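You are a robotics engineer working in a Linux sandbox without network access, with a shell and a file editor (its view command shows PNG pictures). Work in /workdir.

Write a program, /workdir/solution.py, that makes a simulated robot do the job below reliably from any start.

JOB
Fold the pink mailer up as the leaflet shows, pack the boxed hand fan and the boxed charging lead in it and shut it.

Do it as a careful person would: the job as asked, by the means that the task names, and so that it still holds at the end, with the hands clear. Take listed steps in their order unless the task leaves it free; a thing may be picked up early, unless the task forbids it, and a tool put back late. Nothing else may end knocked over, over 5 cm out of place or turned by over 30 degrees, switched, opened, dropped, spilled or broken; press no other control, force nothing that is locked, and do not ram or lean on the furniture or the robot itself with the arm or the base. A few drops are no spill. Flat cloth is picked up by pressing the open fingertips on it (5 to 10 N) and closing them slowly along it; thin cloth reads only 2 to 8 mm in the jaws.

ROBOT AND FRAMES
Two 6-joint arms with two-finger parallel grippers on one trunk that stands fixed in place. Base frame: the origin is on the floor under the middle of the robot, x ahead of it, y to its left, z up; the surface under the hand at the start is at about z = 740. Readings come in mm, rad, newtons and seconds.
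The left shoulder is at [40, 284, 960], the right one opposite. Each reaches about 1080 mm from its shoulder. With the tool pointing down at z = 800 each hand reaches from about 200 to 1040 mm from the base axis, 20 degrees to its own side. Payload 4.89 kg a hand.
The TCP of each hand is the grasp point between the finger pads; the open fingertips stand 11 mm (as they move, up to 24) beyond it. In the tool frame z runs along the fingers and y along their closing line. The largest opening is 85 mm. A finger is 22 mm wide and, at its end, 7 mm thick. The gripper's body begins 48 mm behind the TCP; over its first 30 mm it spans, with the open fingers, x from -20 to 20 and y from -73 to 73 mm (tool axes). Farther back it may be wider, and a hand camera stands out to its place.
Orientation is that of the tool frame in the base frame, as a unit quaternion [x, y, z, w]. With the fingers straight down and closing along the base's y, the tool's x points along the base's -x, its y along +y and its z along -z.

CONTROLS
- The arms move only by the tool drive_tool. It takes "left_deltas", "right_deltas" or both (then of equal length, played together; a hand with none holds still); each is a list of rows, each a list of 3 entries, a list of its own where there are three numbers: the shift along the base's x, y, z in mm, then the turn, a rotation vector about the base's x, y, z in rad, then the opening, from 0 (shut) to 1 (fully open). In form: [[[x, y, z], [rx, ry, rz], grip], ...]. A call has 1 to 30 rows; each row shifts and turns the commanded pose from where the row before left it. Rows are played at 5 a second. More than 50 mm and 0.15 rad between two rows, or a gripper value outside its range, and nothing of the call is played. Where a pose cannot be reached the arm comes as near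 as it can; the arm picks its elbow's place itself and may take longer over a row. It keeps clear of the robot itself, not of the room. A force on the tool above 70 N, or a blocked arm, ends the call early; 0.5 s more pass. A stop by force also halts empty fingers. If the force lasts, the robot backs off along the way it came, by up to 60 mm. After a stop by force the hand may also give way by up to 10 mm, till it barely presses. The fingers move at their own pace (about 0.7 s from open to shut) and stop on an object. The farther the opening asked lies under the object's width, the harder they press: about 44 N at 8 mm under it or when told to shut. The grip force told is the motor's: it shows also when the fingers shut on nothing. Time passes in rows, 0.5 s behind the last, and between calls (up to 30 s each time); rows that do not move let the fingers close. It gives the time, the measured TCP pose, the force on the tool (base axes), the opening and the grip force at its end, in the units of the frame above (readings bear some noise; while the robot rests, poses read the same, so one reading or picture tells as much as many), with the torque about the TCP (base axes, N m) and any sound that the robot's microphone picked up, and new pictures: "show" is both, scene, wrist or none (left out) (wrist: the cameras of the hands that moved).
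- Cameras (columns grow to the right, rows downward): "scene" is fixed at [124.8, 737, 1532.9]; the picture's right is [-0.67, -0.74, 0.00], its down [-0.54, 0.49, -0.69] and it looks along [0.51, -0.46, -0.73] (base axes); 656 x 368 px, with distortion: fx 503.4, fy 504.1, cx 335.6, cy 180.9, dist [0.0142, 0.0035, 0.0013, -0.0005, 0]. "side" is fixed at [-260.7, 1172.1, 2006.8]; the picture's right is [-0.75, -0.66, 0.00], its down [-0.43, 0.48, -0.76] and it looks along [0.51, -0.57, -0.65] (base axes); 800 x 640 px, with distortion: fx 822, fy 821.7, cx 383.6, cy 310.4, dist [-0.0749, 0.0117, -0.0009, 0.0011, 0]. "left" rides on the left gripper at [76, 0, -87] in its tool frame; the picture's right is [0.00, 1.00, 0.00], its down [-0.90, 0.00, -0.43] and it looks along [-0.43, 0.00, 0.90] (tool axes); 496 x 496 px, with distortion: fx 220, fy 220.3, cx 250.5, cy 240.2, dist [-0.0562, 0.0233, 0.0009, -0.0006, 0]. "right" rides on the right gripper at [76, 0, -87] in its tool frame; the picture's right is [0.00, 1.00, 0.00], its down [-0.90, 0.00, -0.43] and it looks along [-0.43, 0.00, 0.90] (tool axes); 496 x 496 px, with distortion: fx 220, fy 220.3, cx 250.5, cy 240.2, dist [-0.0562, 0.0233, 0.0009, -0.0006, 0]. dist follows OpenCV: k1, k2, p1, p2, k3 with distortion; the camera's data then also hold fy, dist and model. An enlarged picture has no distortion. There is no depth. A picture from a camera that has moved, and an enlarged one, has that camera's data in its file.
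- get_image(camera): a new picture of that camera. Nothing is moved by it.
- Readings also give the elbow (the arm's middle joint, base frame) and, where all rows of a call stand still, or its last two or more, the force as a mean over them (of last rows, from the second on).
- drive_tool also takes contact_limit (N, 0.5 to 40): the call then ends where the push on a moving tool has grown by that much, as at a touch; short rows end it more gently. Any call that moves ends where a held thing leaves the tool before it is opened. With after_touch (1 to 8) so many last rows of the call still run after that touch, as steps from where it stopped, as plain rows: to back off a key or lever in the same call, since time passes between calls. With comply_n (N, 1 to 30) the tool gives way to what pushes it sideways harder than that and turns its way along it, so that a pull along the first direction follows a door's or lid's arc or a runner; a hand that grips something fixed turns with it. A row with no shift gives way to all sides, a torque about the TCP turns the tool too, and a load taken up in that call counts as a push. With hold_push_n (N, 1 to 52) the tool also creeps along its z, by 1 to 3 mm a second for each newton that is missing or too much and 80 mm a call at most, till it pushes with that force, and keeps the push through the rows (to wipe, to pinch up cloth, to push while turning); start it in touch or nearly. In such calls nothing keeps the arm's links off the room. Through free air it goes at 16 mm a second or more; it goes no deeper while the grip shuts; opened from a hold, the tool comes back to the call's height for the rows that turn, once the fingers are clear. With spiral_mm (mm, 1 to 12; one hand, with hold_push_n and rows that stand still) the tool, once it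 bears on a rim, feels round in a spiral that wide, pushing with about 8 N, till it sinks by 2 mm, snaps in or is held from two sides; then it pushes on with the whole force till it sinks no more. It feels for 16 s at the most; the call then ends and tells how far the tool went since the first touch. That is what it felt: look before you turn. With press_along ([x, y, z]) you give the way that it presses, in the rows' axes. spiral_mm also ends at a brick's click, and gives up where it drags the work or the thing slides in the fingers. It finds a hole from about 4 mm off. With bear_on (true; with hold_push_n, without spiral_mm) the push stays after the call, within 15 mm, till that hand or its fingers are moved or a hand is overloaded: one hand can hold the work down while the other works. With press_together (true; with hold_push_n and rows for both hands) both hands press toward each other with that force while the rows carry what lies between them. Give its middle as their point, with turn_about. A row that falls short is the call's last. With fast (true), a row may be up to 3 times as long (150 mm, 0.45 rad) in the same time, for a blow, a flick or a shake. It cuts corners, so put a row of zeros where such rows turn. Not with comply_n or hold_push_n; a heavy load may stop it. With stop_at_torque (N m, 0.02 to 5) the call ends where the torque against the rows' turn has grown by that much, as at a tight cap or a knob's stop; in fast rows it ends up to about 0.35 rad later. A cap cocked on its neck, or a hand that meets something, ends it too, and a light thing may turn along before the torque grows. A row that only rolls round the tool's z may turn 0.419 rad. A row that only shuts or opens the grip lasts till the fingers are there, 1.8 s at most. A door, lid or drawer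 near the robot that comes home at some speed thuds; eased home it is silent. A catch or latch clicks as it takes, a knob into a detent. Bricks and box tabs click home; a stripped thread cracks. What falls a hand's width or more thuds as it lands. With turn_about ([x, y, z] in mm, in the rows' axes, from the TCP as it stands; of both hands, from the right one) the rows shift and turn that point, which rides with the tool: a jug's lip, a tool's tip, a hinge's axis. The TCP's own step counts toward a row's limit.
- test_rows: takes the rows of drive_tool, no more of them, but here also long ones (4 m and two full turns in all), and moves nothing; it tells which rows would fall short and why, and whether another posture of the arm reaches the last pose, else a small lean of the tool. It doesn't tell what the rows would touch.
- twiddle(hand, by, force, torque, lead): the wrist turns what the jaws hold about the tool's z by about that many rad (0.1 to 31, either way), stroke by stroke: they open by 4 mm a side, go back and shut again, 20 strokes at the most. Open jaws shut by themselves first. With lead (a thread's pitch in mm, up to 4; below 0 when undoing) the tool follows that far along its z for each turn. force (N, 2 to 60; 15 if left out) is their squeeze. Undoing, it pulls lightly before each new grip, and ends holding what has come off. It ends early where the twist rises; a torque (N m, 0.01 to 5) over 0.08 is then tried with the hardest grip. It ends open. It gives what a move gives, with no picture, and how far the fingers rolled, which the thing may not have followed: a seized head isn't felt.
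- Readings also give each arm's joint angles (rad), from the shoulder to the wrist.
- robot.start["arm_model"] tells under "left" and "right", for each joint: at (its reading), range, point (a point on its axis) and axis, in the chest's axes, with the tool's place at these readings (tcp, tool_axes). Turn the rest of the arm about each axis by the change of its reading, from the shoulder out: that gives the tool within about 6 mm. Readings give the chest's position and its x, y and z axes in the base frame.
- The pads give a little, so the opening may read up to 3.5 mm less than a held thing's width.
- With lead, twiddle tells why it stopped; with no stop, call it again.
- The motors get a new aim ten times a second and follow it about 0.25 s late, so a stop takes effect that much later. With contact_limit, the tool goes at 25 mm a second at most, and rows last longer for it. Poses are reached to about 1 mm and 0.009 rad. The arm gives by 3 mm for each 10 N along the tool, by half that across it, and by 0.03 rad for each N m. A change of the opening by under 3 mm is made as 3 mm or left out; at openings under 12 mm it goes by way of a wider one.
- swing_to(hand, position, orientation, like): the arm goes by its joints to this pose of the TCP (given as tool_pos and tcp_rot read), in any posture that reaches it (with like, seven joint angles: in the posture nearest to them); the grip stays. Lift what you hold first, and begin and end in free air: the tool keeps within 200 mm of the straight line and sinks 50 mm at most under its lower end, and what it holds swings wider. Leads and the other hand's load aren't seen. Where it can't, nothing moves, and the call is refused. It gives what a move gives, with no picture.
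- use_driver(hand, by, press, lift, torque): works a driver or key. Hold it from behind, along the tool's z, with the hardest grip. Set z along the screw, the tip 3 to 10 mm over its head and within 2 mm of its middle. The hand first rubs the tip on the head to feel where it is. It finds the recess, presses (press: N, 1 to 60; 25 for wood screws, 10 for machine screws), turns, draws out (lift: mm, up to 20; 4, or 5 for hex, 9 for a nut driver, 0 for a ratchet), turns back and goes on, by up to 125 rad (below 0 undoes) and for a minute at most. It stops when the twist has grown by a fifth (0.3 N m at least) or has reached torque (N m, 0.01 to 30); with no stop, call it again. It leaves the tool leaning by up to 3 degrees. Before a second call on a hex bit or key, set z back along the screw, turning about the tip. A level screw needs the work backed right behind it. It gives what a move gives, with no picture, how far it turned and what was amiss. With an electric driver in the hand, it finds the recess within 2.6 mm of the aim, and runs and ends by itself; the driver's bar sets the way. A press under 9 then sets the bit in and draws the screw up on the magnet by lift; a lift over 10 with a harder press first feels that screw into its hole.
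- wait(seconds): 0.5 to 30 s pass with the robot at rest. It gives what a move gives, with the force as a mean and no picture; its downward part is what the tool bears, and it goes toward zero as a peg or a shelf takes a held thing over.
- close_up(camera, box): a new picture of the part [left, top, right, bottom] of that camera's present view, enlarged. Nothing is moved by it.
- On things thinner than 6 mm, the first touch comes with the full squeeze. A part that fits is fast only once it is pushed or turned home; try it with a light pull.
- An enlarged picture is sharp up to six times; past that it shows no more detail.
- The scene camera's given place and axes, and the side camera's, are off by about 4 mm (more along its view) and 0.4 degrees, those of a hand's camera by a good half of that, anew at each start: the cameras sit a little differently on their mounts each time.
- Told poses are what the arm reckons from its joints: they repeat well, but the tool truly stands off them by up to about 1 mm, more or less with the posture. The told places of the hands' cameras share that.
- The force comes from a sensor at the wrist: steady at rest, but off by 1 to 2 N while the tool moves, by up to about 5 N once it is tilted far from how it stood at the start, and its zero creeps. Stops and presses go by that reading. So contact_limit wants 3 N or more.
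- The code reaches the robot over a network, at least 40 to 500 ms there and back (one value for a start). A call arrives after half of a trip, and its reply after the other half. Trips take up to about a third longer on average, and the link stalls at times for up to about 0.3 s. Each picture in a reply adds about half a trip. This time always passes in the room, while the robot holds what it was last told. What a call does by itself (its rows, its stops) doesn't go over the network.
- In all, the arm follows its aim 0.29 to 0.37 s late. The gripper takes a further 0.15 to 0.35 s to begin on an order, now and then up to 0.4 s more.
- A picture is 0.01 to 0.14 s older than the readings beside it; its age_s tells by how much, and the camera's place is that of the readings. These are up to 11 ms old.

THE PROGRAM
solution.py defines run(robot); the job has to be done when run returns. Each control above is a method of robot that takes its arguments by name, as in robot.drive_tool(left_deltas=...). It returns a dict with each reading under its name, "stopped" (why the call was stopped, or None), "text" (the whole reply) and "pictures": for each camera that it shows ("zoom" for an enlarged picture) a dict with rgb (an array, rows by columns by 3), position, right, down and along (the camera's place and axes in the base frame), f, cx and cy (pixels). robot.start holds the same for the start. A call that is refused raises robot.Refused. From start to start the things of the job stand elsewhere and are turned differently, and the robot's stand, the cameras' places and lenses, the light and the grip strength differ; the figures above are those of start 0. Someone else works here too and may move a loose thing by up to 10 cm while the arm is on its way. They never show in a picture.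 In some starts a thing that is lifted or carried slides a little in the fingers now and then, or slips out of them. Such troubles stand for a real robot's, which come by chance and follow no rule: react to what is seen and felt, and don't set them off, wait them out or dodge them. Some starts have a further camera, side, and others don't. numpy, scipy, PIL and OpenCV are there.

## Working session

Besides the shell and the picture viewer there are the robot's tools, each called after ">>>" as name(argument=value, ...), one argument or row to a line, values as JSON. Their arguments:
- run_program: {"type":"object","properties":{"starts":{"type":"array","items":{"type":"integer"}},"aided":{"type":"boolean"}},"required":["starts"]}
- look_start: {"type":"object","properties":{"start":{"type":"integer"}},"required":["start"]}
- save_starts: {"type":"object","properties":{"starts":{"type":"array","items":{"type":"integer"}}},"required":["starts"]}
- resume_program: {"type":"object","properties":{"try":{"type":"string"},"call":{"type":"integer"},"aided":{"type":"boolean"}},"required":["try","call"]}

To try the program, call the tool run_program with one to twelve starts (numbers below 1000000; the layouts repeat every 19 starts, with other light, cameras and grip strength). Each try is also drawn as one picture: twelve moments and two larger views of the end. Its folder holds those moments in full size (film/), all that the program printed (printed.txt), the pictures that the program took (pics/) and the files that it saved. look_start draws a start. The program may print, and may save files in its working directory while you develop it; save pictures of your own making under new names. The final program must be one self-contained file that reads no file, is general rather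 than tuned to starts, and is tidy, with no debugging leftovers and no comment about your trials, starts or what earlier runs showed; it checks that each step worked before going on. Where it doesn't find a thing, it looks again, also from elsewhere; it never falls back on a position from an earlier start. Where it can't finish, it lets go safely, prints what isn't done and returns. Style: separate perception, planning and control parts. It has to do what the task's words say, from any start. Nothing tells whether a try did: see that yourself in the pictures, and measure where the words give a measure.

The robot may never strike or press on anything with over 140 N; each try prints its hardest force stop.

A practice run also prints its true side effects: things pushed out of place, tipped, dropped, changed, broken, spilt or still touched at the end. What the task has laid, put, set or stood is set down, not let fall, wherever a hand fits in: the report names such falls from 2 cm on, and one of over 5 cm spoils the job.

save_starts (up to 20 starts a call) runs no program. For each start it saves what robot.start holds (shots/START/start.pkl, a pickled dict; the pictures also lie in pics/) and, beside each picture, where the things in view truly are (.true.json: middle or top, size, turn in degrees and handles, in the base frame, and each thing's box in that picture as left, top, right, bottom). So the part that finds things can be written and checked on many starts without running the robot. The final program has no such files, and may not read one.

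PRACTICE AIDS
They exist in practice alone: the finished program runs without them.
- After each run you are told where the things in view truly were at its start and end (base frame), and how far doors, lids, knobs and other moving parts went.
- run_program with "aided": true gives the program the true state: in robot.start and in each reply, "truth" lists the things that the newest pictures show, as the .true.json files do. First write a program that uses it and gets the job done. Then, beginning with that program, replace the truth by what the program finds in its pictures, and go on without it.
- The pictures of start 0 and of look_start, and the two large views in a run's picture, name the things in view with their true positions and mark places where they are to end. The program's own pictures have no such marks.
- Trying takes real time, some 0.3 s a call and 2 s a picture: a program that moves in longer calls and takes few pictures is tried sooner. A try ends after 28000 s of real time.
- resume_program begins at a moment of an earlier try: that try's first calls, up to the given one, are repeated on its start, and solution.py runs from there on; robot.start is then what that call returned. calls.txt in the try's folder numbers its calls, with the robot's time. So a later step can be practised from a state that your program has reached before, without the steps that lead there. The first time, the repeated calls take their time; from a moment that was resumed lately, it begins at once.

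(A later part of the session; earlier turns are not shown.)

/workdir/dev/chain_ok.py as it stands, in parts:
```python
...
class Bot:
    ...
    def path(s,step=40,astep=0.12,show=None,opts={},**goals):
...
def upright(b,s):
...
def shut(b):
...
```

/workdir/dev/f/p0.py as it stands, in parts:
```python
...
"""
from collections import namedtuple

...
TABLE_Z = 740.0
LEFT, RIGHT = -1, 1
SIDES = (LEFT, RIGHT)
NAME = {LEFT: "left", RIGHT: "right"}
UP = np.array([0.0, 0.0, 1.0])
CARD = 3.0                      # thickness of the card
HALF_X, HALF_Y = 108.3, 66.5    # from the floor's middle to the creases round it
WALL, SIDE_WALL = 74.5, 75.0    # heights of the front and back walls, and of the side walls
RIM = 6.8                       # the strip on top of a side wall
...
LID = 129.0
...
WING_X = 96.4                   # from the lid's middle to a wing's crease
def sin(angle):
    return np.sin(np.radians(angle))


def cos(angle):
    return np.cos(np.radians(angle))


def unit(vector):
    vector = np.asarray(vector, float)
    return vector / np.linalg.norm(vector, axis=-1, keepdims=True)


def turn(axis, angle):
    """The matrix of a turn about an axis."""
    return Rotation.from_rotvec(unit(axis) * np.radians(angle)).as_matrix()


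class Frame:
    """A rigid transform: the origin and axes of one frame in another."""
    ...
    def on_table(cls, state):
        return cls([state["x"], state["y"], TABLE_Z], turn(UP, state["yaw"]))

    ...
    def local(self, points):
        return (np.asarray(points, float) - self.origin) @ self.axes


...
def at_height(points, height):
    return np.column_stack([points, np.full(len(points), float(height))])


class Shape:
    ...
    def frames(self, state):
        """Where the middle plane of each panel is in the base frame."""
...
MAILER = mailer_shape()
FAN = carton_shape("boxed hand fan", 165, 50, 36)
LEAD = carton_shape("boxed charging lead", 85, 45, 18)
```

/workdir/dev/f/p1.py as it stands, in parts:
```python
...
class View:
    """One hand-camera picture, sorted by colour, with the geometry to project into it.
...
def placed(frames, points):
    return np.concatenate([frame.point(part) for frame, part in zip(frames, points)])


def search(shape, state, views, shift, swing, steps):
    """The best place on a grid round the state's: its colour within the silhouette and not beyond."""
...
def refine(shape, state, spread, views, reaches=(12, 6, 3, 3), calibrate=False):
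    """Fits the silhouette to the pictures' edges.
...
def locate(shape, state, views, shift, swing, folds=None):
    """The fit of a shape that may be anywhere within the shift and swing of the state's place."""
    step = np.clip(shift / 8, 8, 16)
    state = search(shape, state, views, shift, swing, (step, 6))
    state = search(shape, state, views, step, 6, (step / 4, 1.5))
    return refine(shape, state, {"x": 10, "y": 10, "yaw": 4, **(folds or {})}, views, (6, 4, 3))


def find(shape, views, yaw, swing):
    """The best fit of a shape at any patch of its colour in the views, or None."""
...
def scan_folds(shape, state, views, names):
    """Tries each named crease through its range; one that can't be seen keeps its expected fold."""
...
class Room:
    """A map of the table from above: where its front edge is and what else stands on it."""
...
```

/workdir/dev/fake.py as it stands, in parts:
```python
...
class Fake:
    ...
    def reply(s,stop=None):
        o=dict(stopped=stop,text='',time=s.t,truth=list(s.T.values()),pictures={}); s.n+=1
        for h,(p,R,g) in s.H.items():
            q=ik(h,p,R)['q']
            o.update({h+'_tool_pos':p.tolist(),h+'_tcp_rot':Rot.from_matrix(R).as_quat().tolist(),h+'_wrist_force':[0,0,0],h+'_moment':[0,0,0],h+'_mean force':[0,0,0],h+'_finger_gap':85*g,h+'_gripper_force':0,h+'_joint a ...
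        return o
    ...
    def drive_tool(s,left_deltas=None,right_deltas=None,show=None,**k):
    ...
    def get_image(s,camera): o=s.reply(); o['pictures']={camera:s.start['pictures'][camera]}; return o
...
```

```bash
cd /workdir/dev/f && cat > p2.py <<'P'

# ================================================================================================
# Planning
# ================================================================================================

Target = namedtuple("Target", "position axes grip")

JAW = 85.0                                  # the largest opening
SHOULDER = {LEFT: np.array([60.0, 420.0, 960.0]), RIGHT: np.array([60.0, -420.0, 960.0])}
ARM, ARM_OFFSET, WRIST, HAND = 816.0, 134.0, 100.0, 242.0
FRONTWARD = np.array([0.0, -1.0, 0.0])
TABLE = Frame([0, 0, TABLE_Z])
SQUARE_YAW = -90.0                          # the mailer's front wall faces the robot
LID_LIFT_X = 30.0                           # where the lid is lifted from the table


def tip_length(grip):
    """How far the fingertips stand beyond the TCP; the fingers swing forward as they close."""
    return np.sqrt(57.5 ** 2 - (37 - JAW / 2 * (1 - grip)) ** 2) - 33


def pointing(back, camera):
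    """The tool's axes with its wrist toward `back` and its camera toward `camera`."""
    z = -unit(back)
    x = unit(np.asarray(camera) - z * np.dot(camera, z))
    return np.column_stack([x, np.cross(z, x), z])


def jaws_along_y(side, tilt=0.0):
    return pointing([side * sin(tilt), 0, cos(tilt)], [side, 0, 0])


def jaws_along_x(side, tilt=0.0):
    return pointing([side * sin(tilt), 0, cos(tilt)], FRONTWARD)


def tips_at(frame, point, axes, grip, finger=None, behind=0.0):
    """The target that puts the middle between the fingertips at a point, all given in a frame.

    With `finger`, it puts there the tip of the finger that lies that way, `behind` its gripping face.
    """
    sideways = 0 if finger is None else (JAW / 2 * grip + behind) * np.sign(axes[:, 1] @ finger)
    axes = frame.axes @ axes
    return Target(frame.point(point) - axes @ [0, sideways, tip_length(grip)], axes, grip)


def shifted(target, shift):
    return target._replace(position=target.position + shift)


def reach_margin(side, target):
    """How much farther the arm could stretch than the target needs."""
    wrist = target.position - HAND * target.axes[:, 2] - SHOULDER[side]
    heading = np.arctan2(wrist[1], wrist[0]) - side * np.arcsin(min(1, ARM_OFFSET / np.hypot(*wrist[:2])))
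    ahead = np.array([np.cos(heading), np.sin(heading), 0])
    forearm_end = wrist - WRIST * unit(np.cross(target.axes[:, 2], np.cross(UP, ahead)))
    return ARM - np.hypot(forearm_end @ ahead, forearm_end[2])


def within_reach(side, target):
    """The target, leant toward the shoulder about the fingertips as far as is needed to reach it."""
    tips = target.position + tip_length(target.grip) * target.axes[:, 2]
    for lean in range(0, 40, 2):
        rotation = turn(np.cross(tips - SHOULDER[side], UP), lean)
        leant = Target(tips + rotation @ (target.position - tips), rotation @ target.axes, target.grip)
        if reach_margin(side, leant) > 10:
            break
    return leant


def overview(side, offset):
    """A place high over that side of the table, for looking at all of it."""
    point = np.array([680, 90 - side * 210, 370]) + [*offset, 0]
    return within_reach(side, tips_at(TABLE, point, pointing(UP, [-1, 0, 0]), 1))


def perch(box, side, along_x=False):
    """A place beside and over the mailer, clear of all its parts, for looking at it."""
    if along_x:
        return within_reach(side, tips_at(box, [side * 215, 20, 190], jaws_along_x(side), 1))
    return within_reach(side, tips_at(box, [side * 140, -35, 190], jaws_along_y(side), 1))


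def holding_axes(box, spot):
    """How the right hand leans to hold down a spot on the blank, out of the left one's way."""
    square = SQUARE_YAW - np.degrees(np.arctan2(box.axes[1, 0], box.axes[0, 0]))
    choices = [turn(UP, min(square, 0) * part) @ jaws_along_y(RIGHT, tilt)
               for part, tilt in ((0, 25), (0.5, 28), (1, 32), (1, 38))]
    reached = (axes for axes in choices if reach_margin(RIGHT, tips_at(box, [*spot, 70], axes, 1)) > 10)
    return next(reached, choices[-1])


def zone(x0, x1, y0, y1):
    """Points that fill a rectangle of the mailer's frame."""
    spans = [np.linspace(a, b, int(abs(b - a) / 20) + 2) for a, b in ((x0, x1), (y0, y1))]
    return at_height(np.stack(np.meshgrid(*spans), -1).reshape(-1, 2), 0)


# What a stage of the work asks of the mailer's place: the best place for the arms, the zones that
# should be free (with a weight each) and the fingertip places that an upright hand has to reach.
Site = namedtuple("Site", "best zones reaches")
FOLDING_SITE = Site(
    best=(605, 190),
    zones=[(zone(-290, 290, -15, 15), 2.0), (zone(-60, 60, 340, 365), 2.0),
           (zone(-310, -140, -70, 160), 1.0), (zone(140, 315, -135, 135), 0.5)],
    reaches=[(LEFT, (LID_LIFT_X, 318, 70)), (RIGHT, (100, 0, 110))])
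PACKING_SITE = Site(
    best=(645, 90),
    zones=[(zone(-200, 0, -60, 90), 1.0), (zone(0, 185, -60, 20), 0.5), (zone(0, 235, 20, 130), 0.5)],
    reaches=[(RIGHT, (-40, 0, 140))])


def low_outline(state):
    """The points of the mailer's edges that are near the table, in its own frame."""
    points = placed(MAILER.frames(state), [at_height(panel.edge[::2], 0) for panel in MAILER.panels])
    points = Frame.on_table(state).local(points)
    return points[points[:, 2] < 40]


def choose_place(site, state, edge, clearance):
    """The place, square to the robot, that suits a stage of the work best."""
    zones = [(low_outline(state), 3.0), *site.zones]

    def cost(place):
        box = Frame.on_table(place)
        crowding = [weight * max(0, 10 - clearance(box.point(points)).min()) for points, weight in zones]
        stretch = [4 * max(0, 12 - reach_margin(side, tips_at(box, point, jaws_along_y(side), 1)))
                   for side, point in site.reaches]
        return np.square(crowding + stretch).sum() + 0.3 * np.hypot(*(box.origin[:2] - site.best))

    return min(({"x": x, "y": y, "yaw": SQUARE_YAW}
                for x in np.arange(max(edge + 72, site.best[0] - 50), max(edge + 90, site.best[0] + 31), 5.0)
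                for y in np.arange(site.best[1] - 90, site.best[1] + 171, 5.0)), key=cost)


def plan_slide(state, goal, clearance):
    """Places to slide the mailer through on its way to the goal, by the way that has most room."""
    points = low_outline(state)
    start, end = (np.array([place[name] for name in PLACE], float) for place in (state, goal))

    def room_by(via):
        way = np.vstack([np.linspace(start, via, 8)[1:], np.linspace(via, end, 8)])
        return sum(min(12, clearance(Frame.on_table(dict(zip(PLACE, place))).point(points)).min()) for place in way)

    shares = [(0.5, 0.5, 0.5), (0, 1, 0.5), (1, 0, 0.5), (0.5, 0.5, 1), (0.5, 0.5, 0), (0, 0, 1), (1, 1, 0)]
    via = max((start + (end - start) * share for share in shares), key=room_by)
    return [dict(zip(PLACE, via)), goal]


def lid_frame(box, back, lid):
    """A frame on the lid's crease that has the mailer's axes when the lid stands upright."""
    return box @ Frame([0, HALF_Y + WALL * cos(back), CARD / 2 + WALL * sin(back)], turn([1, 0, 0], back + lid - 90))


def wing_target(box, side, lid, wing, grip, away=0.0):
    """Fingers on both faces of a wing, from its top edge, leaning toward its free end."""
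    frame = lid_frame(box, 89, lid) @ Frame([side * WING_X, 0, 0], turn(UP, -side * wing))
    return tips_at(frame, [side * (50 + away * sin(25)), 0, 86 + away * cos(25)], jaws_along_y(side, 25), grip)


def tuck_target(box, lid, tuck, grip, away=0.0):
    """The right hand's fingers on both faces of the tuck flap, from its free edge."""
    frame = lid_frame(box, 89, lid) @ Frame([0, 0, LID], turn([1, 0, 0], tuck))
    return tips_at(frame, [40 + away * sin(30), 0, 38 + away * cos(30)], jaws_along_y(RIGHT, 30), grip)


def cap_target(box, lid, tuck, away=0.0):
    """The right hand astride the tuck flap's crease, one fingertip on the lid and one on the flap."""
    half, leg = (180 - tuck) / 2, 45
    frame = lid_frame(box, 89, lid) @ Frame([25, 0, LID], turn([1, 0, 0], -half))
    grip = 2 * (leg * sin(half) + CARD / 2 * cos(half)) / JAW
    return tips_at(frame, [0, 0, away - leg * cos(half) + CARD / 2 * sin(half)], jaws_along_y(RIGHT), grip)


def carton_frame(state):
    """A carton's frame, with its X toward the end that the right hand's camera can be turned to."""
    return Frame.on_table({**state, "yaw": (state["yaw"] - 160) % 180 + 160})

P
cat > p3.py <<'P'

# ================================================================================================
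# Control
# ================================================================================================

ATTEMPTS = 3
LOOKOUTS = ((0, 0), (-120, 0), (90, 60), (0, -130))


class Failure(Exception):
    """A step that could not be done."""


class Arms:
    """Drives the hands through targets, and keeps the last readings and the commanded poses."""

    def __init__(self, robot):
        self.robot, self.reply, self.clicks = robot, robot.start, 0
        self.aim = {side: self.measured(side, min(1.0, self.gap(side) / JAW)) for side in SIDES}

    def reading(self, side, name):
        return np.array(self.reply[f"{NAME[side]}_{name}"], float)

    def measured(self, side, grip):
        axes = Rotation.from_quat(self.reading(side, "tcp_rot")).as_matrix()
        return Target(self.reading(side, "tool_pos"), axes, grip)

    def force(self, side):
        return self.reading(side, "wrist_force")

    def gap(self, side):
        return max(0.0, float(self.reading(side, "finger_gap")))

    def note(self, reply):
        self.reply = reply
        self.clicks += str(reply.get("heard")).count("click")

    def wait(self, seconds):
        self.note(self.robot.wait(seconds=seconds))

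    def rows(self, paths, step, swing):
        """Targets for each row, so that the hands pass their own targets together."""
        rows, last = [], self.aim
        for index in range(max(map(len, paths.values()))):
            goals = {side: path[min(index, len(path) - 1)] for side, path in paths.items()}
            moves = {side: self.between(last[side], goal) for side, goal in goals.items()}
            count = max(int(max(np.linalg.norm(shift) / step, np.linalg.norm(twist) / swing)) + 1
                        for shift, twist in moves.values())
            for part in np.arange(1, count + 1) / count:
                rows.append({side: Target(last[side].position + part * shift,
                                          Rotation.from_rotvec(part * twist).as_matrix() @ last[side].axes,
                                          goals[side].grip) for side, (shift, twist) in moves.items()})
            last = goals
        return rows

    @staticmethod
    def between(start, end):
        return end.position - start.position, Rotation.from_matrix(end.axes @ start.axes.T).as_rotvec()

    def send(self, rows, options):
        deltas = {f"{NAME[side]}_deltas": [] for side in rows[0]}
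        for row in rows:
            for side, target in row.items():
                shift, twist = self.between(self.aim[side], target)
                deltas[f"{NAME[side]}_deltas"].append([shift.tolist(), twist.tolist(), float(target.grip)])
                self.aim[side] = target
        self.note(self.robot.drive_tool(**deltas, **options))
        for side in rows[0]:
            measured = self.measured(side, self.aim[side].grip)
            if self.reply["stopped"] or "hold_push_n" in options:
                self.aim[side] = measured
            elif "out of reach" in self.reply["text"] and np.linalg.norm(measured.position - self.aim[side].position) > 8:
                raise Failure(f"the {NAME[side]} hand can't reach its target")
        return self.reply["stopped"] or ""

    def play(self, paths, step=40.0, swing=0.12, carrying=False, **options):
        """Drives the hands along their paths. Returns False if a touch or a lost load ended them early."""
        rows, slips = self.rows(paths, step, swing), 0
        while rows:
            stop = self.send(rows[:30], options)
            if not stop:
                rows = rows[30:]
            elif "held thing" in stop and not carrying and slips < 5:
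                # A panel that was only being pushed has come off a finger.
                slips += 1
                rows = rows[int(re.search(r"row (\d+)", stop)[1]) - 1:]
            elif "held thing" in stop and carrying or "contact_limit" in options and "its limit" not in stop:
                return False
            else:
                raise Failure(stop)
        return True

    def go(self, side, *targets, **options):
        return self.play({side: targets}, **options)

    def rise(self, side, height):
        self.go(side, shifted(self.aim[side], UP * height))

    def grip(self, grip, *sides, rows=5):
        self.play({side: [self.aim[side]._replace(grip=grip)] * rows for side in sides})

    def bear_down(self, side):
        self.go(side, *[self.aim[side]] * 5, hold_push_n=35, bear_on=True, press_along=[0, 0, -1])


class Cell:
    """The robot with what it knows of its table: the mailer's state, the goods and the free room."""

    def __init__(self, robot):
        self.robot, self.arms = robot, Arms(robot)
        self.mounts = {side: np.zeros(6) for side in SIDES}
        self.mailer, self.goods, self.room = None, {}, None
        self.busy = set()   # the hands that are holding something

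    @property
    def box(self):
        return Frame.on_table(self.mailer)

    def views(self, *sides):
        self.arms.wait(0.5)
        return [View(self.robot.get_image(camera=NAME[side])["pictures"][NAME[side]], self.mounts[side])
                for side in sides or SIDES]

    def expect(self, folds):
        self.mailer = {**self.mailer, **folds}

    def look(self, *checked, sides=SIDES):
        """Updates the mailer's place, and the named folds. Returns how far its place had changed."""
        loose = {name: 3.0 for name in ("front", "back", "lid") if self.mailer[name]}
        loose.update(dict.fromkeys(checked, 6.0))
        for _ in range(ATTEMPTS):
            views = self.views(*sides)
            state = scan_folds(MAILER, self.mailer, views, checked)
            fit = refine(MAILER, state, {"x": 4, "y": 4, "yaw": 2, **loose}, views)
            if not fit.convincing:
                state = scan_folds(MAILER, locate(MAILER, self.mailer, views, 128, 36).state, views, checked)
                fit = refine(MAILER, state, {"x": 4, "y": 4, "yaw": 2, **loose}, views)
            if fit.convincing:
                before = self.box
                self.expect({name: fit.state[name] for name in PLACE + checked})
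                corners = zone(-HALF_X, HALF_X, -HALF_Y, HALF_Y)
                return np.linalg.norm(self.box.point(corners) - before.point(corners), axis=1).max()
            for side in set(sides) - self.busy:
                self.arms.go(side, within_reach(side, shifted(self.arms.aim[side], UP * 50)))
        raise Failure("the mailer can't be made out in the pictures")

    def approach(self, side, hover, *checked):
        """Takes a hand to `hover(box)`, and after the mailer if that has been moved meanwhile."""
        for _ in range(ATTEMPTS):
            self.arms.go(side, within_reach(side, hover(self.box)))
            if self.look(*checked) < 12:
                return
        raise Failure("the mailer doesn't stay in place")


def survey(cell):
    """Finds the blank and the goods, maps the table and calibrates the hand cameras on the blank."""
    for offset in LOOKOUTS + LOOKOUTS[:1]:
        cell.arms.play({side: [overview(side, offset)] for side in SIDES})
        high = cell.views()
        first = find(MAILER, high, SQUARE_YAW, 72)
        if first is None:
            continue
        square = Frame.on_table({**first.state, "yaw": SQUARE_YAW})
        cell.arms.play({side: [within_reach(side, tips_at(square, [side * 140, 40, 170], jaws_along_y(side), 1))]
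                        for side in SIDES})
        low = cell.views()
        second = locate(MAILER, first.state, low, 24, 6)
        if not second.convincing or np.hypot(*(second.state[k] - first.state[k] for k in "xy")) > 14:
            continue
        cell.mailer = refine(MAILER, second.state, {"x": 20, "y": 20, "yaw": 5}, high + low, calibrate=True).state
        fits = {shape: find(shape, high[1:], 0, 90) for shape in (FAN, LEAD)}
        cell.goods = {shape: fit.state for shape, fit in fits.items() if fit}
        cell.room = Room(high, {MAILER: cell.mailer, **cell.goods})
        return
    raise Failure("the flat mailer was not found")


def hold_down(cell, side, spot, axes):
    """Presses the open fingertips on a spot of the blank, and leaves them pressing."""
    cell.approach(side, lambda box: tips_at(box, [*spot, 70], axes, 1))
    cell.arms.go(side, tips_at(cell.box, [*spot, 5 + 11 * abs(axes[2, 0])], axes, 1))
    cell.arms.bear_down(side)
    cell.busy.add(side)
    if cell.arms.force(side)[2] < 20:
        raise Failure(f"the {NAME[side]} hand doesn't bear on the blank")


def hold_side_flap(cell, side):
    hold_down(cell, side, (side * 215, 0), jaws_along_y(side, 20))


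def let_go(cell, side):
    """Takes a hand that presses or pinches straight up off the mailer."""
    if cell.arms.aim[side].grip < 0.4:
        cell.arms.grip(0.4, side)
    cell.arms.rise(side, TABLE_Z + 115 - cell.arms.aim[side].position[2])
    cell.busy.discard(side)


def pinch(cell, thickness, *sides):
    """Shuts the fingers. Returns whether each hand now holds card of about that thickness."""
    cell.arms.grip(0, *sides, rows=6)
    return all(abs(cell.arms.gap(side) - thickness) < 2 for side in sides)


def slide(cell, site, spot, axes, thickness):
    """Slides the mailer to where the next stage has room, the left hand pinching a wall at the spot."""
    clearance = cell.room.clearance(cell.goods)
    goal = choose_place(site, cell.mailer, cell.room.edge, clearance)
    for _ in range(ATTEMPTS + 1):
        if all(abs(cell.mailer[name] - goal[name]) < limit for name, limit in zip(PLACE, (6, 8, 3))):
            return
        cell.approach(LEFT, lambda box: tips_at(box, [*spot, 110], axes, 0.6))
        cell.arms.go(LEFT, tips_at(cell.box, [*spot, 48], axes, 0)._replace(grip=0.6))
        if pinch(cell, thickness, LEFT):
            places = [cell.mailer, *plan_slide(cell.mailer, goal, clearance)]
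            way = [tips_at(Frame.on_table(place), [*spot, 50], axes, 0) for place in places]
            cell.arms.go(LEFT, *way, shifted(way[-1], -2 * UP), step=15, swing=0.06)
            cell.expect(goal)
        let_go(cell, LEFT)
        cell.look()
    raise Failure("the mailer could not be slid to a free place")


# ---- Folding -----------------------------------------------------------------------------------


def feel_height(cell, side, target_at, top):
    """Lowers the hand through `target_at(height)` from the top. The height of its touch, or None."""
    cell.arms.go(side, target_at(top + 6), target_at(top))
    if cell.arms.go(side, target_at(top - 8), step=0.5, contact_limit=3):
        return None
    return cell.arms.aim[side].position[2] - target_at(0).position[2]


def pry(cell, side, edge, outward, camera, arc, by_card=False):
    """Kinks up a free edge of the blank, by a fingertip's friction on it, so that a finger fits under.

    `arc` lists how the edge moves as it rises: (outward, up). The finger ends low beside the edge.
    Its height is taken from the table, or from the card where the finger is beyond the table.
    """
    arms, outward = cell.arms, np.array(outward, float)
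    axes = pointing(outward * sin(3) + UP * cos(3), camera)

    def finger(out, height):
        return tips_at(cell.box, edge + outward * out + UP * height, axes, 1, outward)

    cell.approach(side, lambda box: finger(7, 90))
    touch = None if by_card else feel_height(cell, side, lambda height: finger(7, height), 4)
    if touch is not None and abs(touch) < 2:
        level = touch - 0.7
    else:
        arms.go(side, finger(7, 13))
        touch = feel_height(cell, side, lambda height: finger(-14, height), CARD + 4)
        if touch is None:
            raise Failure("the blank is not under the finger")
        level = touch - CARD + 0.8
        arms.go(side, finger(-14, 13), finger(7, 13), finger(7, level))
    free = arms.force(side)
    arms.go(side, finger(-2, level), step=2)
    push = (arms.force(side) - free) @ cell.box.axes @ outward
    depth = 2 + np.clip((13 - push) / 3, 0, 4)
    arms.go(side, finger(-depth, level))
    arms.go(side, *[finger(out - depth, level + 0.4 + up) for out, up in arc])
    arms.go(side, finger(8, arc[-1][1] + 4), finger(8, 10), finger(7, 4))


def edge_arc(links, top):
    """How a finger that presses on the end of a chain of panels moves as they bend evenly up to an angle."""
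    arc = []
    for angle in np.linspace(0, top, 7)[1:]:
        angles = angle * np.arange(1, len(links) + 1) / len(links)
        arc.append((np.dot(links, cos(angles)) - sum(links) + CARD / 2 * sin(angle) + 3 * (1 - cos(angle)),
                    np.dot(links, sin(angles)) + CARD / 2 * (1 - cos(angle)) - 3 * sin(angle)))
    return arc


def under_wall(end, x, angle, radius, drop=0.0):
    """A point on the outer face of the front (-1) or back (+1) wall, or of what goes on from it."""
    return [x, end * (HALF_Y + radius * cos(angle) + CARD / 2 * sin(angle)),
            radius * sin(angle) + CARD / 2 * (1 - cos(angle)) - drop]


def fold_front_wall(cell):
    """Lifts the front wall and bends it far over, so that it springs back to upright."""
    arms, spot = cell.arms, (50, 80)

    def finger(angle, radius=58, drop=0.0):
        axes = pointing([0, -sin(3), cos(3)], [-1, 0, 0])
        return tips_at(cell.box, under_wall(-1, -40, angle, radius, drop), axes, 1, FRONTWARD)

    arms.go(LEFT, perch(cell.box, LEFT))
    hold_down(cell, RIGHT, spot, holding_axes(cell.box, spot))
    bend = 155
    for attempt in range(ATTEMPTS + 1):
        if cell.mailer["front"] < 20:
            pry(cell, LEFT, [-40, -140.5, 0], FRONTWARD, [-1, 0, 0], edge_arc([74], 45), by_card=attempt % 2)
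            lift = [finger(angle, 72, 12) for angle in (12, 12, 22, 33, 45)] + [finger(60, 73, 14), finger(75, 74, 17)]
        else:
            start = min(cell.mailer["front"] - 12, 75)
            lift = [shifted(finger(start, 84), UP * 80), finger(start, 84, 25), finger(75, 74, 17)]
            bend += 2 * (cell.mailer["front"] > 75)
        arms.go(LEFT, *lift, finger(90, 55), *[finger(angle) for angle in (105, 120, 130, 137, 145, bend)])
        arms.wait(8)
        arms.go(LEFT, *[finger(angle) for angle in (135, 120, 105, 90, 75)], shifted(finger(75), UP * 50),
                perch(cell.box, LEFT))
        cell.expect({"front": 88, "left front ear": -13, "right front ear": -13})
        cell.look("front")
        if cell.mailer["front"] > 84:
            let_go(cell, RIGHT)
            arms.go(RIGHT, within_reach(RIGHT, tips_at(cell.box, [270, 0, 190], jaws_along_y(RIGHT, 10), 1)))
            return
    raise Failure("the front wall doesn't stand up")


def fold_back_wall(cell):
    """Lifts the back wall by the lid and bends it far over, so that it springs back to upright."""
    arms, x = cell.arms, LID_LIFT_X

    def finger(angle, radius=58, drop=0.0, tilt=40, grip=0):
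        axes = pointing([0, sin(tilt), cos(tilt)], [-1, 0, 0])
        return tips_at(cell.box, under_wall(1, x, angle, radius, drop), axes, grip, -FRONTWARD)

    def round_the_wing():
        return [tips_at(cell.box, [-200, 125, 130], pointing([0, sin(30), cos(30)], [-1, 0, 0]), 0),
                tips_at(cell.box, [-215, 90, 190], jaws_along_y(LEFT), 0),
                tips_at(cell.box, [-205, -35, 190], jaws_along_y(LEFT), 0)]

    hold_side_flap(cell, RIGHT)
    bend = 156
    for _ in range(ATTEMPTS + 1):
        if cell.mailer["back"] < 15:
            arc = [(-0.5, 6), (-3, 20), (-7.5, 38), (-14, 56), (-21.5, 73), (-26, 76)]
            pry(cell, LEFT, [x, 340, 0], -FRONTWARD, [-1, 0, 0], arc)
            arms.go(LEFT, finger(0, 280, -2, 3, 1))
            arms.go(LEFT, finger(0, 271.5, -1, 3, 1), step=3)
            lift = [(4, 269, 5), (9, 268, 7), (15, 267, 7), (22, 267, 7), (30, 267, 7), (38, 268, 8), (46, 269, 10),
                    (55, 270, 13), (65, 271, 16), (75, 271, 20), (85, 271, 20), (95, 271, 20), (105, 250, 0), (115, 240, 0)]
            arms.go(LEFT, *[finger(*point, tilt=3, grip=1) for point in lift], finger(125, 245, tilt=20, grip=1), step=30)
            arms.go(LEFT, *[finger(135, 245, grip=grip) for grip in (1, 0.75, 0.5, 0.25, 0, 0)])
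            arms.go(LEFT, finger(131, 160), finger(127, 90), finger(127))
        else:
            start = min(cell.mailer["back"] - 15, 70)
            arms.go(LEFT, *round_the_wing()[::-1], *[finger(angle) for angle in np.linspace(start, 127, 6)])
            bend += 2 * (cell.mailer["back"] > 75)
        arms.go(LEFT, *[finger(angle) for angle in (135, 140, 145, 151, bend)])
        arms.wait(8)
        arms.go(LEFT, *[finger(angle) for angle in (130, 115, 100, 85, 70)])
        arms.go(LEFT, *round_the_wing(), perch(cell.box, LEFT))
        cell.expect({"back": 91, "lid": 13, "tuck": 7, "left back ear": -14, "right back ear": -14})
        cell.look("back", "lid", "front")
        if cell.mailer["back"] > 84:
            return
    raise Failure("the back wall doesn't stand up")


def fold_ears(cell, side):
    """Pushes both ears of a side round, then sweeps them far in, so that they spring back to square."""
    arms = cell.arms
    ears = [f"{NAME[side]} {end} ear" for end in ("back", "front")]
    sweeping = pointing([side * sin(10), -sin(8), 1], [side, 0, 0])

    def poke(x, y, z=15):
        return tips_at(cell.box, [side * x, y, z], jaws_along_y(side, 42), 0)

    def sweep(x, y=4, z=42, grip=0.86):
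        return tips_at(cell.box, [side * x, y, z], sweeping, grip)

    for _ in range(ATTEMPTS):
        arms.go(side, tips_at(cell.box, [side * 225, -20, 110], jaws_along_y(side, 30), 0))
        for end, ear in zip((1, -1), ears):
            if cell.mailer[ear] < 55:
                arms.go(side, poke(215, end * 110, 55), poke(195, end * 122, 40), poke(150, end * 122))
                arms.go(side, *[poke(x, end * y) for x, y in
                                ((152, 68), (148, 42), (138, 30), (125, 24), (110, 22), (92, 20))], step=16)
                arms.go(side, poke(140, end * 10, 20), poke(195, end * 5, 40))
        arms.go(side, *[sweep(200)] * 4)
        arms.go(side, sweep(58), step=10)
        arms.wait(6)
        arms.grip(0, side)
        arms.go(side, sweep(58, -20, 110, 0), perch(cell.box, side)._replace(grip=0))
        cell.expect(dict.fromkeys(ears, 90))
        cell.look("back", "lid", "front", *ears)
        if all(cell.mailer[ear] > 60 for ear in ears):
            cell.expect(dict.fromkeys(ears, 90))
            return
    raise Failure(f"the {NAME[side]} ears don't stay in")


def square_walls(cell):
    """Pushes the front wall upright, and pulls the back wall upright by a wing while leaning the lid back."""
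    arms = cell.arms
    nudging = pointing([sin(10), -sin(25), 1], [1, 0, 0])

    def nudge(x, y, z):
        return tips_at(cell.box, [x, y, z], nudging, 0)

    def wing(back, lid, grip, away=0.0):
        return tips_at(lid_frame(cell.box, back, lid), [130 + away, 0, 74 + away], jaws_along_y(RIGHT, 45), grip)

    for _ in range(ATTEMPTS):
        arms.go(RIGHT, nudge(95, -115, 110), nudge(60, -115, 50))
        arms.go(RIGHT, nudge(60, -75, 50), step=10)
        arms.go(RIGHT, nudge(60, -95, 50), nudge(95, -115, 110))
        back, lid = cell.mailer["back"], cell.mailer["lid"]
        arms.go(RIGHT, tips_at(cell.box, [215, -30, 190], jaws_along_y(RIGHT, 30), 1),
                wing(back, lid, 1, 70), wing(back, lid, 1, 10))
        arms.go(RIGHT, *[wing(85 + (back - 85) * grip, lid, grip) for grip in (0.7, 0.4, 0.2, 0)])
        if pinch(cell, CARD, RIGHT):
            arms.go(RIGHT, wing(89, 0, 0), wing(90, -15, 0), wing(90, -28, 0), step=8)
            arms.wait(5)
            arms.go(RIGHT, wing(91, -6, 0))
        arms.grip(0.6, RIGHT)
        arms.go(RIGHT, wing(91, -6, 0.6, 70), perch(cell.box, RIGHT, along_x=True))
        cell.expect({"front": 88, "back": 88, "lid": -6})
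        cell.look("back", "lid", "front")
        if min(cell.mailer["front"], cell.mailer["back"]) > 83 and cell.mailer["lid"] < 3:
            return
    raise Failure("the front and back walls don't stand square")


def fold_all_ears(cell):
    fold_ears(cell, LEFT)
    hold_side_flap(cell, LEFT)
    let_go(cell, RIGHT)
    fold_ears(cell, RIGHT)
    square_walls(cell)


def lift_side_flap(cell, side):
    """Lifts a side flap past upright and lets it spring back, so that a finger fits behind it."""
    def finger(angle, drop, tilt=3, grip=1.0):
        point = [side * (HALF_X + 146 * cos(angle)), 0, CARD / 2 + 146 * sin(angle) - drop]
        return tips_at(cell.box, point, jaws_along_x(side, tilt), grip, [side, 0, 0])

    pry(cell, side, [side * 262, 0, 0], [side, 0, 0], FRONTWARD, edge_arc([RIM, 72], 54))
    cell.arms.go(side, *[finger(angle, 15) for angle in (8, 14, 20, 30, 40, 50)], finger(60, 18, 3, 0.8),
                 finger(70, 18, 3, 0.7), finger(80, 20, 6, 0.6), finger(90, 20, 9, 0.5), finger(100, 20, 12, 0.5))
    cell.arms.go(side, *[finger(angle, 16, 12, 0.5) for angle in (90, 75, 60, 45)])


def roll_side_flap(cell, side, folds):
    """Pushes the flap up with the back of one finger and rolls its end in, the other finger outside."""
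    def finger(wall, rim, inner, tilt, grip=0.7, along=50.0, off=CARD / 2):
        angle = wall + rim + inner
        x = HALF_X + SIDE_WALL * cos(wall) + RIM * cos(wall + rim) + along * cos(angle) + off * sin(angle)
        z = CARD / 2 + SIDE_WALL * sin(wall) + RIM * sin(wall + rim) + along * sin(angle) - off * cos(angle)
        return tips_at(cell.box, [side * x, -4, max(z, 62 if wall < 80 else 0)], jaws_along_x(side, tilt), grip,
                       [-side, 0, 0], behind=5)

    stages = [(55, 10, 25, 35), (75, 15, 30, 30), (88, 18, 36, 30), (91, 25, 50, 30), (91, 35, 65, 25),
              (91, 45, 80, 12, 0.6)]
    stages = [stage for stage in stages if sum(stage[:3]) > sum(folds)]
    beyond = finger(*folds, 45, along=105, off=15)
    cell.arms.go(side, shifted(beyond, UP * 40), beyond, finger(*folds, 45, off=12))
    for part in (stages[:-3], stages[-3:]):
        if part:
            cell.arms.go(side, *[finger(*stage) for stage in part], step=15)


def lock_side_wall(cell, side):
    """Squeezes the rolled wall together and presses its tabs into their slots. True if they click."""
    arms, clicks = cell.arms, cell.arms.clicks

    def outer_finger(grip, height):
        return tips_at(cell.box, [side * (HALF_X + 2.2), -4, height], jaws_along_x(side), grip, [side, 0, 0])

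    def astride(grip, height):
        return tips_at(cell.box, [side * (HALF_X - RIM / 2), -4, height], jaws_along_x(side), grip)

    arms.go(side, *[outer_finger(*point) for point in ((0.5, 42), (0.42, 34), (0.42, 24), (0.42, 14)) for _ in range(2)])
    arms.go(side, *[outer_finger(grip, 14) for grip in (0.32, 0.22, 0.14) for _ in range(3)])
    arms.go(side, *[astride(0, 14)] * 4)
    arms.go(side, *[astride(0.12, 14)] * 4)
    for height in (8, 5, 2, -1, -4):
        arms.go(side, *[astride(0.12, height)] * 2)
        if arms.force(side)[2] > 25:
            break
    arms.grip(0, side, rows=4)
    arms.grip(0.25, side, rows=4)
    arms.go(side, astride(0.25, 20))
    return arms.clicks > clicks


def fold_side_wall(cell, side):
    """Raises, rolls over and locks one side wall. The hand ends pinching it."""
    panels = [f"{NAME[side]} {part}" for part in ("wall", "rim", "inner")]

    def inspect(expected):
        cell.arms.go(side, perch(cell.box, side, along_x=True))
        cell.expect(dict(zip(panels, expected)))
        cell.look(panels[0], panels[2])

    for _ in range(ATTEMPTS + 1):
        if cell.mailer[panels[0]] < 22:
            lift_side_flap(cell, side)
            inspect((34, 2, 11))
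            if cell.mailer[panels[0]] < 22:
                continue
        folds = [cell.mailer[name] for name in panels]
        if sum(folds) < 200:
            roll_side_flap(cell, side, folds)
        else:
            cell.arms.go(side, tips_at(cell.box, [side * 75, -4, 100], jaws_along_x(side), 1))
        if lock_side_wall(cell, side) and pinch(cell, RIM + CARD, side):
            cell.expect({**dict.fromkeys(panels, 90), "front": 89, "back": 89})
            cell.busy.add(side)
            return
        let_go(cell, side)
        inspect((90, 90, 90))
    raise Failure(f"the {NAME[side]} side wall doesn't lock")


def fold_side_walls(cell):
    fold_side_wall(cell, RIGHT)
    let_go(cell, LEFT)
    cell.arms.go(LEFT, tips_at(cell.box, [-235, -10, 110], jaws_along_y(LEFT), 1))
    fold_side_wall(cell, LEFT)
    for side in SIDES:
        let_go(cell, side)
    cell.arms.play({side: [perch(cell.box, side, along_x=True)] for side in SIDES})
    cell.look("lid")


# ---- Packing -----------------------------------------------------------------------------------


def over_carton(state, height, grip=1.0):
    return within_reach(RIGHT, tips_at(carton_frame(state), [0, 0, height], jaws_along_y(RIGHT), grip))


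def sight_carton(cell, shape):
    """Looks for a carton with the right hand's camera: from where it is, then from high up."""
    for offset in (None, *LOOKOUTS):
        if offset:
            cell.arms.rise(RIGHT, max(0, TABLE_Z + 150 - cell.arms.aim[RIGHT].position[2]))
            cell.arms.go(RIGHT, overview(RIGHT, offset))
        fit = find(shape, cell.views(RIGHT), 0, 90) or find(shape, cell.views(LEFT), 0, 90)
        if fit:
            cell.goods[shape] = fit.state
            return fit.state
    raise Failure(f"the {shape.name} was not found")


def place_in_mailer(cell, state):
    """A carton's X and Y in the mailer's frame, or None if it is outside."""
    x, y, _ = cell.box.local(Frame.on_table(state).origin)
    return (x, y) if abs(x) < HALF_X - 25 and abs(y) < HALF_Y - 12 else None


def beside_mailer(box, height, grip=1.0):
    return tips_at(box, [280, -20, height], jaws_along_y(RIGHT), grip)


def pick_up(cell, shape, height):
    """Grips a carton with the fingertips at that height and lifts it.

    Returns the tool's frame in the carton's, or None if the carton did not come along.
    """
    arms, state = cell.arms, cell.goods[shape]
    for hover in (120, 60, 60, 60):
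        arms.go(RIGHT, over_carton(state, hover))
        before, state = state, sight_carton(cell, shape)
        if hover < 100 and np.hypot(*(state[name] - before[name] for name in "xy")) < 8:
            break
    grasp = over_carton(state, height, shape.width / JAW)
    arms.go(RIGHT, shifted(grasp, UP * 40)._replace(grip=1), grasp._replace(grip=1), contact_limit=8)
    arms.grip(0, RIGHT, rows=7)
    lift = within_reach(RIGHT, shifted(arms.aim[RIGHT], UP * 100))
    if not (15 < arms.gap(RIGHT) < shape.width + 3 and arms.go(RIGHT, lift, step=20, carrying=True)):
        return None
    held = Frame(carton_frame(state).origin, pointing(-np.cross(np.cross(grasp.axes[:, 1], UP), grasp.axes[:, 1]),
                                                      grasp.axes[:, 0]))
    return Frame(held.local(grasp.position), held.axes.T @ grasp.axes)


def carry_in(cell, shape, tool, descent):
    """Carries the held carton over the mailer and lowers it through (Y, Z, tilt) till it touches.

    A carton that doesn't get down to the mailer's floor is put back where it was picked up.
    """
    arms = cell.arms

    def holding(frame):
        frame = frame @ tool
        return Target(frame.origin, frame.axes, 0)

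    def over_floor(x, y, z, tilt=0.0):
        return holding(cell.box @ Frame([x, y, z], turn([1, 0, 0], -tilt)))

    if not arms.go(RIGHT, over_floor(280, -20, 100), carrying=True):
        return
    cell.look(sides=(LEFT,))
    if not arms.go(RIGHT, over_floor(0, -8, 100), over_floor(0, *descent[0]), carrying=True):
        return
    way = [over_floor(0, *point) for point in descent]
    arms.go(RIGHT, *way[1:], step=5, contact_limit=5, carrying=True)
    if arms.gap(RIGHT) > 15 and arms.aim[RIGHT].position[2] - way[-1].position[2] > 18:
        home = holding(carton_frame(cell.goods[shape]))
        way_back = [way[0], over_floor(0, -8, 100), over_floor(280, -20, 100),
                    *[within_reach(RIGHT, shifted(home, UP * height)) for height in (100, 25)]]
        if arms.go(RIGHT, *way_back, carrying=True):
            arms.go(RIGHT, within_reach(RIGHT, shifted(home, -3 * UP)), step=5, contact_limit=5, carrying=True)


def pack(cell, shape, height, descent):
    """Puts a carton into the mailer, trying again if it slips. Returns where it lies in it."""
    arms = cell.arms
    if shape not in cell.goods:
        sight_carton(cell, shape)
    for _ in range(2 * ATTEMPTS):
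        arms.go(RIGHT, beside_mailer(cell.box, 130))
        tool = pick_up(cell, shape, height)
        if tool:
            carry_in(cell, shape, tool, descent)
        opening = max(arms.gap(RIGHT), shape.width) / JAW + 0.12
        arms.grip(min(opening, 1), RIGHT, rows=6)
        aim = arms.aim[RIGHT]
        arms.go(RIGHT, shifted(aim, -25 * aim.axes[:, 2]))
        clear = [*aim.position[:2], TABLE_Z + 130]
        arms.go(RIGHT, within_reach(RIGHT, Target(np.array(clear), pointing(UP, aim.axes[:, 0]), aim.grip)))
        place = place_in_mailer(cell, sight_carton(cell, shape))
        if place:
            return place
    raise Failure(f"the {shape.name} could not be put into the mailer")


def pack_lead(cell):
    """Sets the lead down in the middle of the mailer and pushes it toward the back wall."""
    def push(y, z, axes=jaws_along_x(RIGHT)):
        return tips_at(cell.box, [np.clip(x, -25, 25), y, z], axes, 0.6)

    x, y = pack(cell, LEAD, 4, [(0, 88, 0), (0, 0, 0)])
    for _ in range(ATTEMPTS):
        start = max(y - 41, -50)
        cell.arms.go(RIGHT, push(-30, 110, jaws_along_y(RIGHT)), push(-30, 100), push(min(start, -15), 90))
        if cell.arms.go(RIGHT, push(min(start, -15), 8), contact_limit=6):
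            cell.arms.go(RIGHT, push(-1, 8), step=10)
        cell.arms.go(RIGHT, push(-12, 25), push(-30, 100), push(-30, 120, jaws_along_y(RIGHT)))
        x, y = place_in_mailer(cell, sight_carton(cell, LEAD)) or (0, 0)
        if y > 27:
            return
    raise Failure("the boxed charging lead leaves no room for the fan")


def pack_fan(cell):
    """Sets the fan down in front of the lead, tilted so that the fingers clear the front wall."""
    x, _ = pack(cell, FAN, 20, [(-5, 85, 0), (-17, 34, 12), (-21, 26, 12), (-21, 5, 12)])
    if abs(x) > 12:
        raise Failure("the boxed hand fan lies in the way of a wing")


# ---- Shutting ----------------------------------------------------------------------------------


def bend_tuck_flap(cell):
    """Bends the tuck flap far over while the left hand holds the mailer by its side wall."""
    arms = cell.arms

    def on_wall(height, grip):
        return tips_at(cell.box, [-HALF_X + RIM / 2, -15, height], jaws_along_x(LEFT), grip)

    for _ in range(ATTEMPTS):
        cell.approach(RIGHT, lambda box: perch(box, RIGHT), "lid")
        box, lid, tuck = cell.box, cell.mailer["lid"], cell.mailer["tuck"]
        above = tips_at(box, [90, -20, 295], jaws_along_y(RIGHT, 30), 0.7)
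        arms.play({LEFT: [on_wall(110, 0.5), on_wall(100, 0.5), on_wall(48, 0.5)],
                   RIGHT: [above, tuck_target(box, lid, tuck, 0.7, 60), tuck_target(box, lid, tuck, 0)._replace(grip=0.7)]})
        held = pinch(cell, RIM + CARD, LEFT) and pinch(cell, CARD, RIGHT)
        if held:
            arms.go(RIGHT, *[tuck_target(box, -5 - angle / 5.5, angle, 0) for angle in range(15, 116, 10)])
            arms.wait(5)
            arms.go(RIGHT, *[tuck_target(box, -8 - (angle - 65) / 3, angle, 0) for angle in range(105, 60, -10)])
            held = arms.gap(RIGHT) > 1
        arms.grip(0.45, LEFT, RIGHT)
        arms.play({LEFT: [on_wall(110, 0.5), perch(box, LEFT, along_x=True)],
                   RIGHT: [shifted(arms.aim[RIGHT], -60 * arms.aim[RIGHT].axes[:, 2]),
                           tips_at(box, [180, -50, 250], jaws_along_y(RIGHT, 25), 0.6)]})
        if held:
            cell.expect({"lid": -8, "tuck": 65})
            return
    raise Failure("the tuck flap could not be gripped")


def fold_wings(cell):
    """Both hands fold the wings in and lower the lid till the wings are between the side walls."""
    arms = cell.arms

    def both(*stages):
        arms.play({side: [wing_target(cell.box, side, *stage) for stage in stages] for side in SIDES})

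    for _ in range(ATTEMPTS):
        arms.play({side: [tips_at(cell.box, [side * 175, -20, 228], jaws_along_y(side, 10), 0.6)] for side in SIDES})
        cell.look("lid", "left wing", "right wing")
        lid, wings = cell.mailer["lid"], {side: cell.mailer[f"{NAME[side]} wing"] for side in SIDES}
        arms.play({side: [wing_target(cell.box, side, lid, wings[side], 0.6, 75),
                          wing_target(cell.box, side, lid, wings[side], 0)._replace(grip=0.6)] for side in SIDES})
        if pinch(cell, CARD, LEFT, RIGHT):
            both(*[(min(lid, 10), wing, 0) for wing in np.linspace(min(wings.values()), 96, 9)])
            both(*[(angle, 96, 0) for angle in np.linspace(min(lid, 10), 47, 9)])
            if min(map(arms.gap, SIDES)) > 1:
                return
        arms.grip(0.4, LEFT, RIGHT)
        arms.play({side: [shifted(arms.aim[side], -70 * arms.aim[side].axes[:, 2])] for side in SIDES})
    raise Failure("the wings could not be folded in")


def leave_wing(cell, side):
    off = wing_target(cell.box, side, 47, 96, 0.2, 70)
    cell.arms.grip(0.2, side)
    cell.arms.go(side, off, tips_at(cell.box, [side * 190, -70, 190], jaws_along_y(side, 10), 0.2))


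def shut_lid(cell):
    """Folds the wings in, steers the tuck flap behind the front wall and presses the lid home."""
    arms = cell.arms

    def press(lid, tilt):
        axes = pointing([0, -sin(tilt), cos(tilt)], [1, 0, 0])
        point = cell.box.local(lid_frame(cell.box, 89, lid).point([25, CARD / 2, 86]))
        return tips_at(cell.box, point, axes, 1, -FRONTWARD)

    for _ in range(ATTEMPTS):
        fold_wings(cell)
        box = cell.box
        leave_wing(cell, RIGHT)
        arms.go(RIGHT, tips_at(box, [150, -40, 215], jaws_along_y(RIGHT), 0.9), cap_target(box, 47, 60, 50),
                cap_target(box, 47, 60))
        leave_wing(cell, LEFT)
        stages = [[cap_target(box, *folds) for folds in ((47, 70), (47, 80), (48, 90), (49, 100), (50, 110))],
                  [cap_target(box, 55, 110), cap_target(box, 60, 110)], [cap_target(box, 66, 108)],
                  [press(66, 20), press(66, 20), press(72, 15)], [press(80, 10)], [press(86, 5)], [press(93, 5)]]
        for stage in stages:
            arms.go(RIGHT, *[target for target in stage for _ in range(2)])
            if arms.force(RIGHT)[2] > 18:
                break
        else:
            arms.wait(8)
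        arms.rise(RIGHT, 100)
        arms.play({side: [perch(box, side)] for side in SIDES})
        flaps = ("lid", "tuck", "left wing", "right wing")
        cell.expect(dict.fromkeys(flaps, 90))
        arms.wait(2)
        cell.look(*flaps)
        if cell.mailer["lid"] > 85 and all(cell.mailer[name] > 75 for name in flaps):
            return
    raise Failure("the lid doesn't stay shut")


def clear_hands(cell):
    """Sets down what the right hand may be carrying, opens the fingers and takes the hands up."""
    arms = cell.arms
    if arms.aim[RIGHT].grip == 0 and arms.gap(RIGHT) > 15:
        down = shifted(arms.aim[RIGHT], UP * (TABLE_Z + 20 - arms.aim[RIGHT].position[2]))
        arms.go(RIGHT, down, step=5, contact_limit=5, carrying=True)
    for side in SIDES:
        arms.grip(min(1, max(arms.aim[side].grip, arms.gap(side) / JAW + 0.2)), side)
        back = shifted(arms.aim[side], -70 * arms.aim[side].axes[:, 2])
        arms.go(side, within_reach(side, back), within_reach(side, shifted(back, UP * 40)))


def make_room_to_pack(cell):
    cell.arms.go(RIGHT, overview(RIGHT, (0, 0)))
    for shape in (LEAD, FAN):
        sight_carton(cell, shape)
    slide(cell, PACKING_SITE, (-HALF_X + RIM / 2, -15), jaws_along_x(LEFT), RIM + CARD)
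    cell.arms.go(LEFT, perch(cell.box, LEFT, along_x=True))


STEPS = (
    ("find the mailer", survey),
    ("fold the front wall up", fold_front_wall),
    ("make room to fold", lambda cell: slide(cell, FOLDING_SITE, (-40, -HALF_Y), jaws_along_y(LEFT), CARD)),
    ("fold the back wall up", fold_back_wall),
    ("fold the ears in", fold_all_ears),
    ("roll the side walls over", fold_side_walls),
    ("make room to pack", make_room_to_pack),
    ("pack the boxed charging lead", pack_lead),
    ("pack the boxed hand fan", pack_fan),
    ("bend the tuck flap", bend_tuck_flap),
    ("shut the lid", shut_lid),
)


def run(robot):
    cell = Cell(robot)
    for index, (_, step) in enumerate(STEPS):
        try:
            step(cell)
        except (Failure, robot.Refused) as error:
            print(f"Stopped: {error}. Not done: {'; '.join(name for name, _ in STEPS[index:])}.")
            break
    else:
        print("The mailer is folded, packed and shut.")
    try:
        clear_hands(cell)
    except (Failure, robot.Refused) as error:
        print(f"The hands could not be taken clear: {error}.")
P
sed -i 's/^from collections import namedtuple/import re\nfrom collections import namedtuple/' p0.py; cat p[0-3].py | wc -l
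```

```text
1428
```

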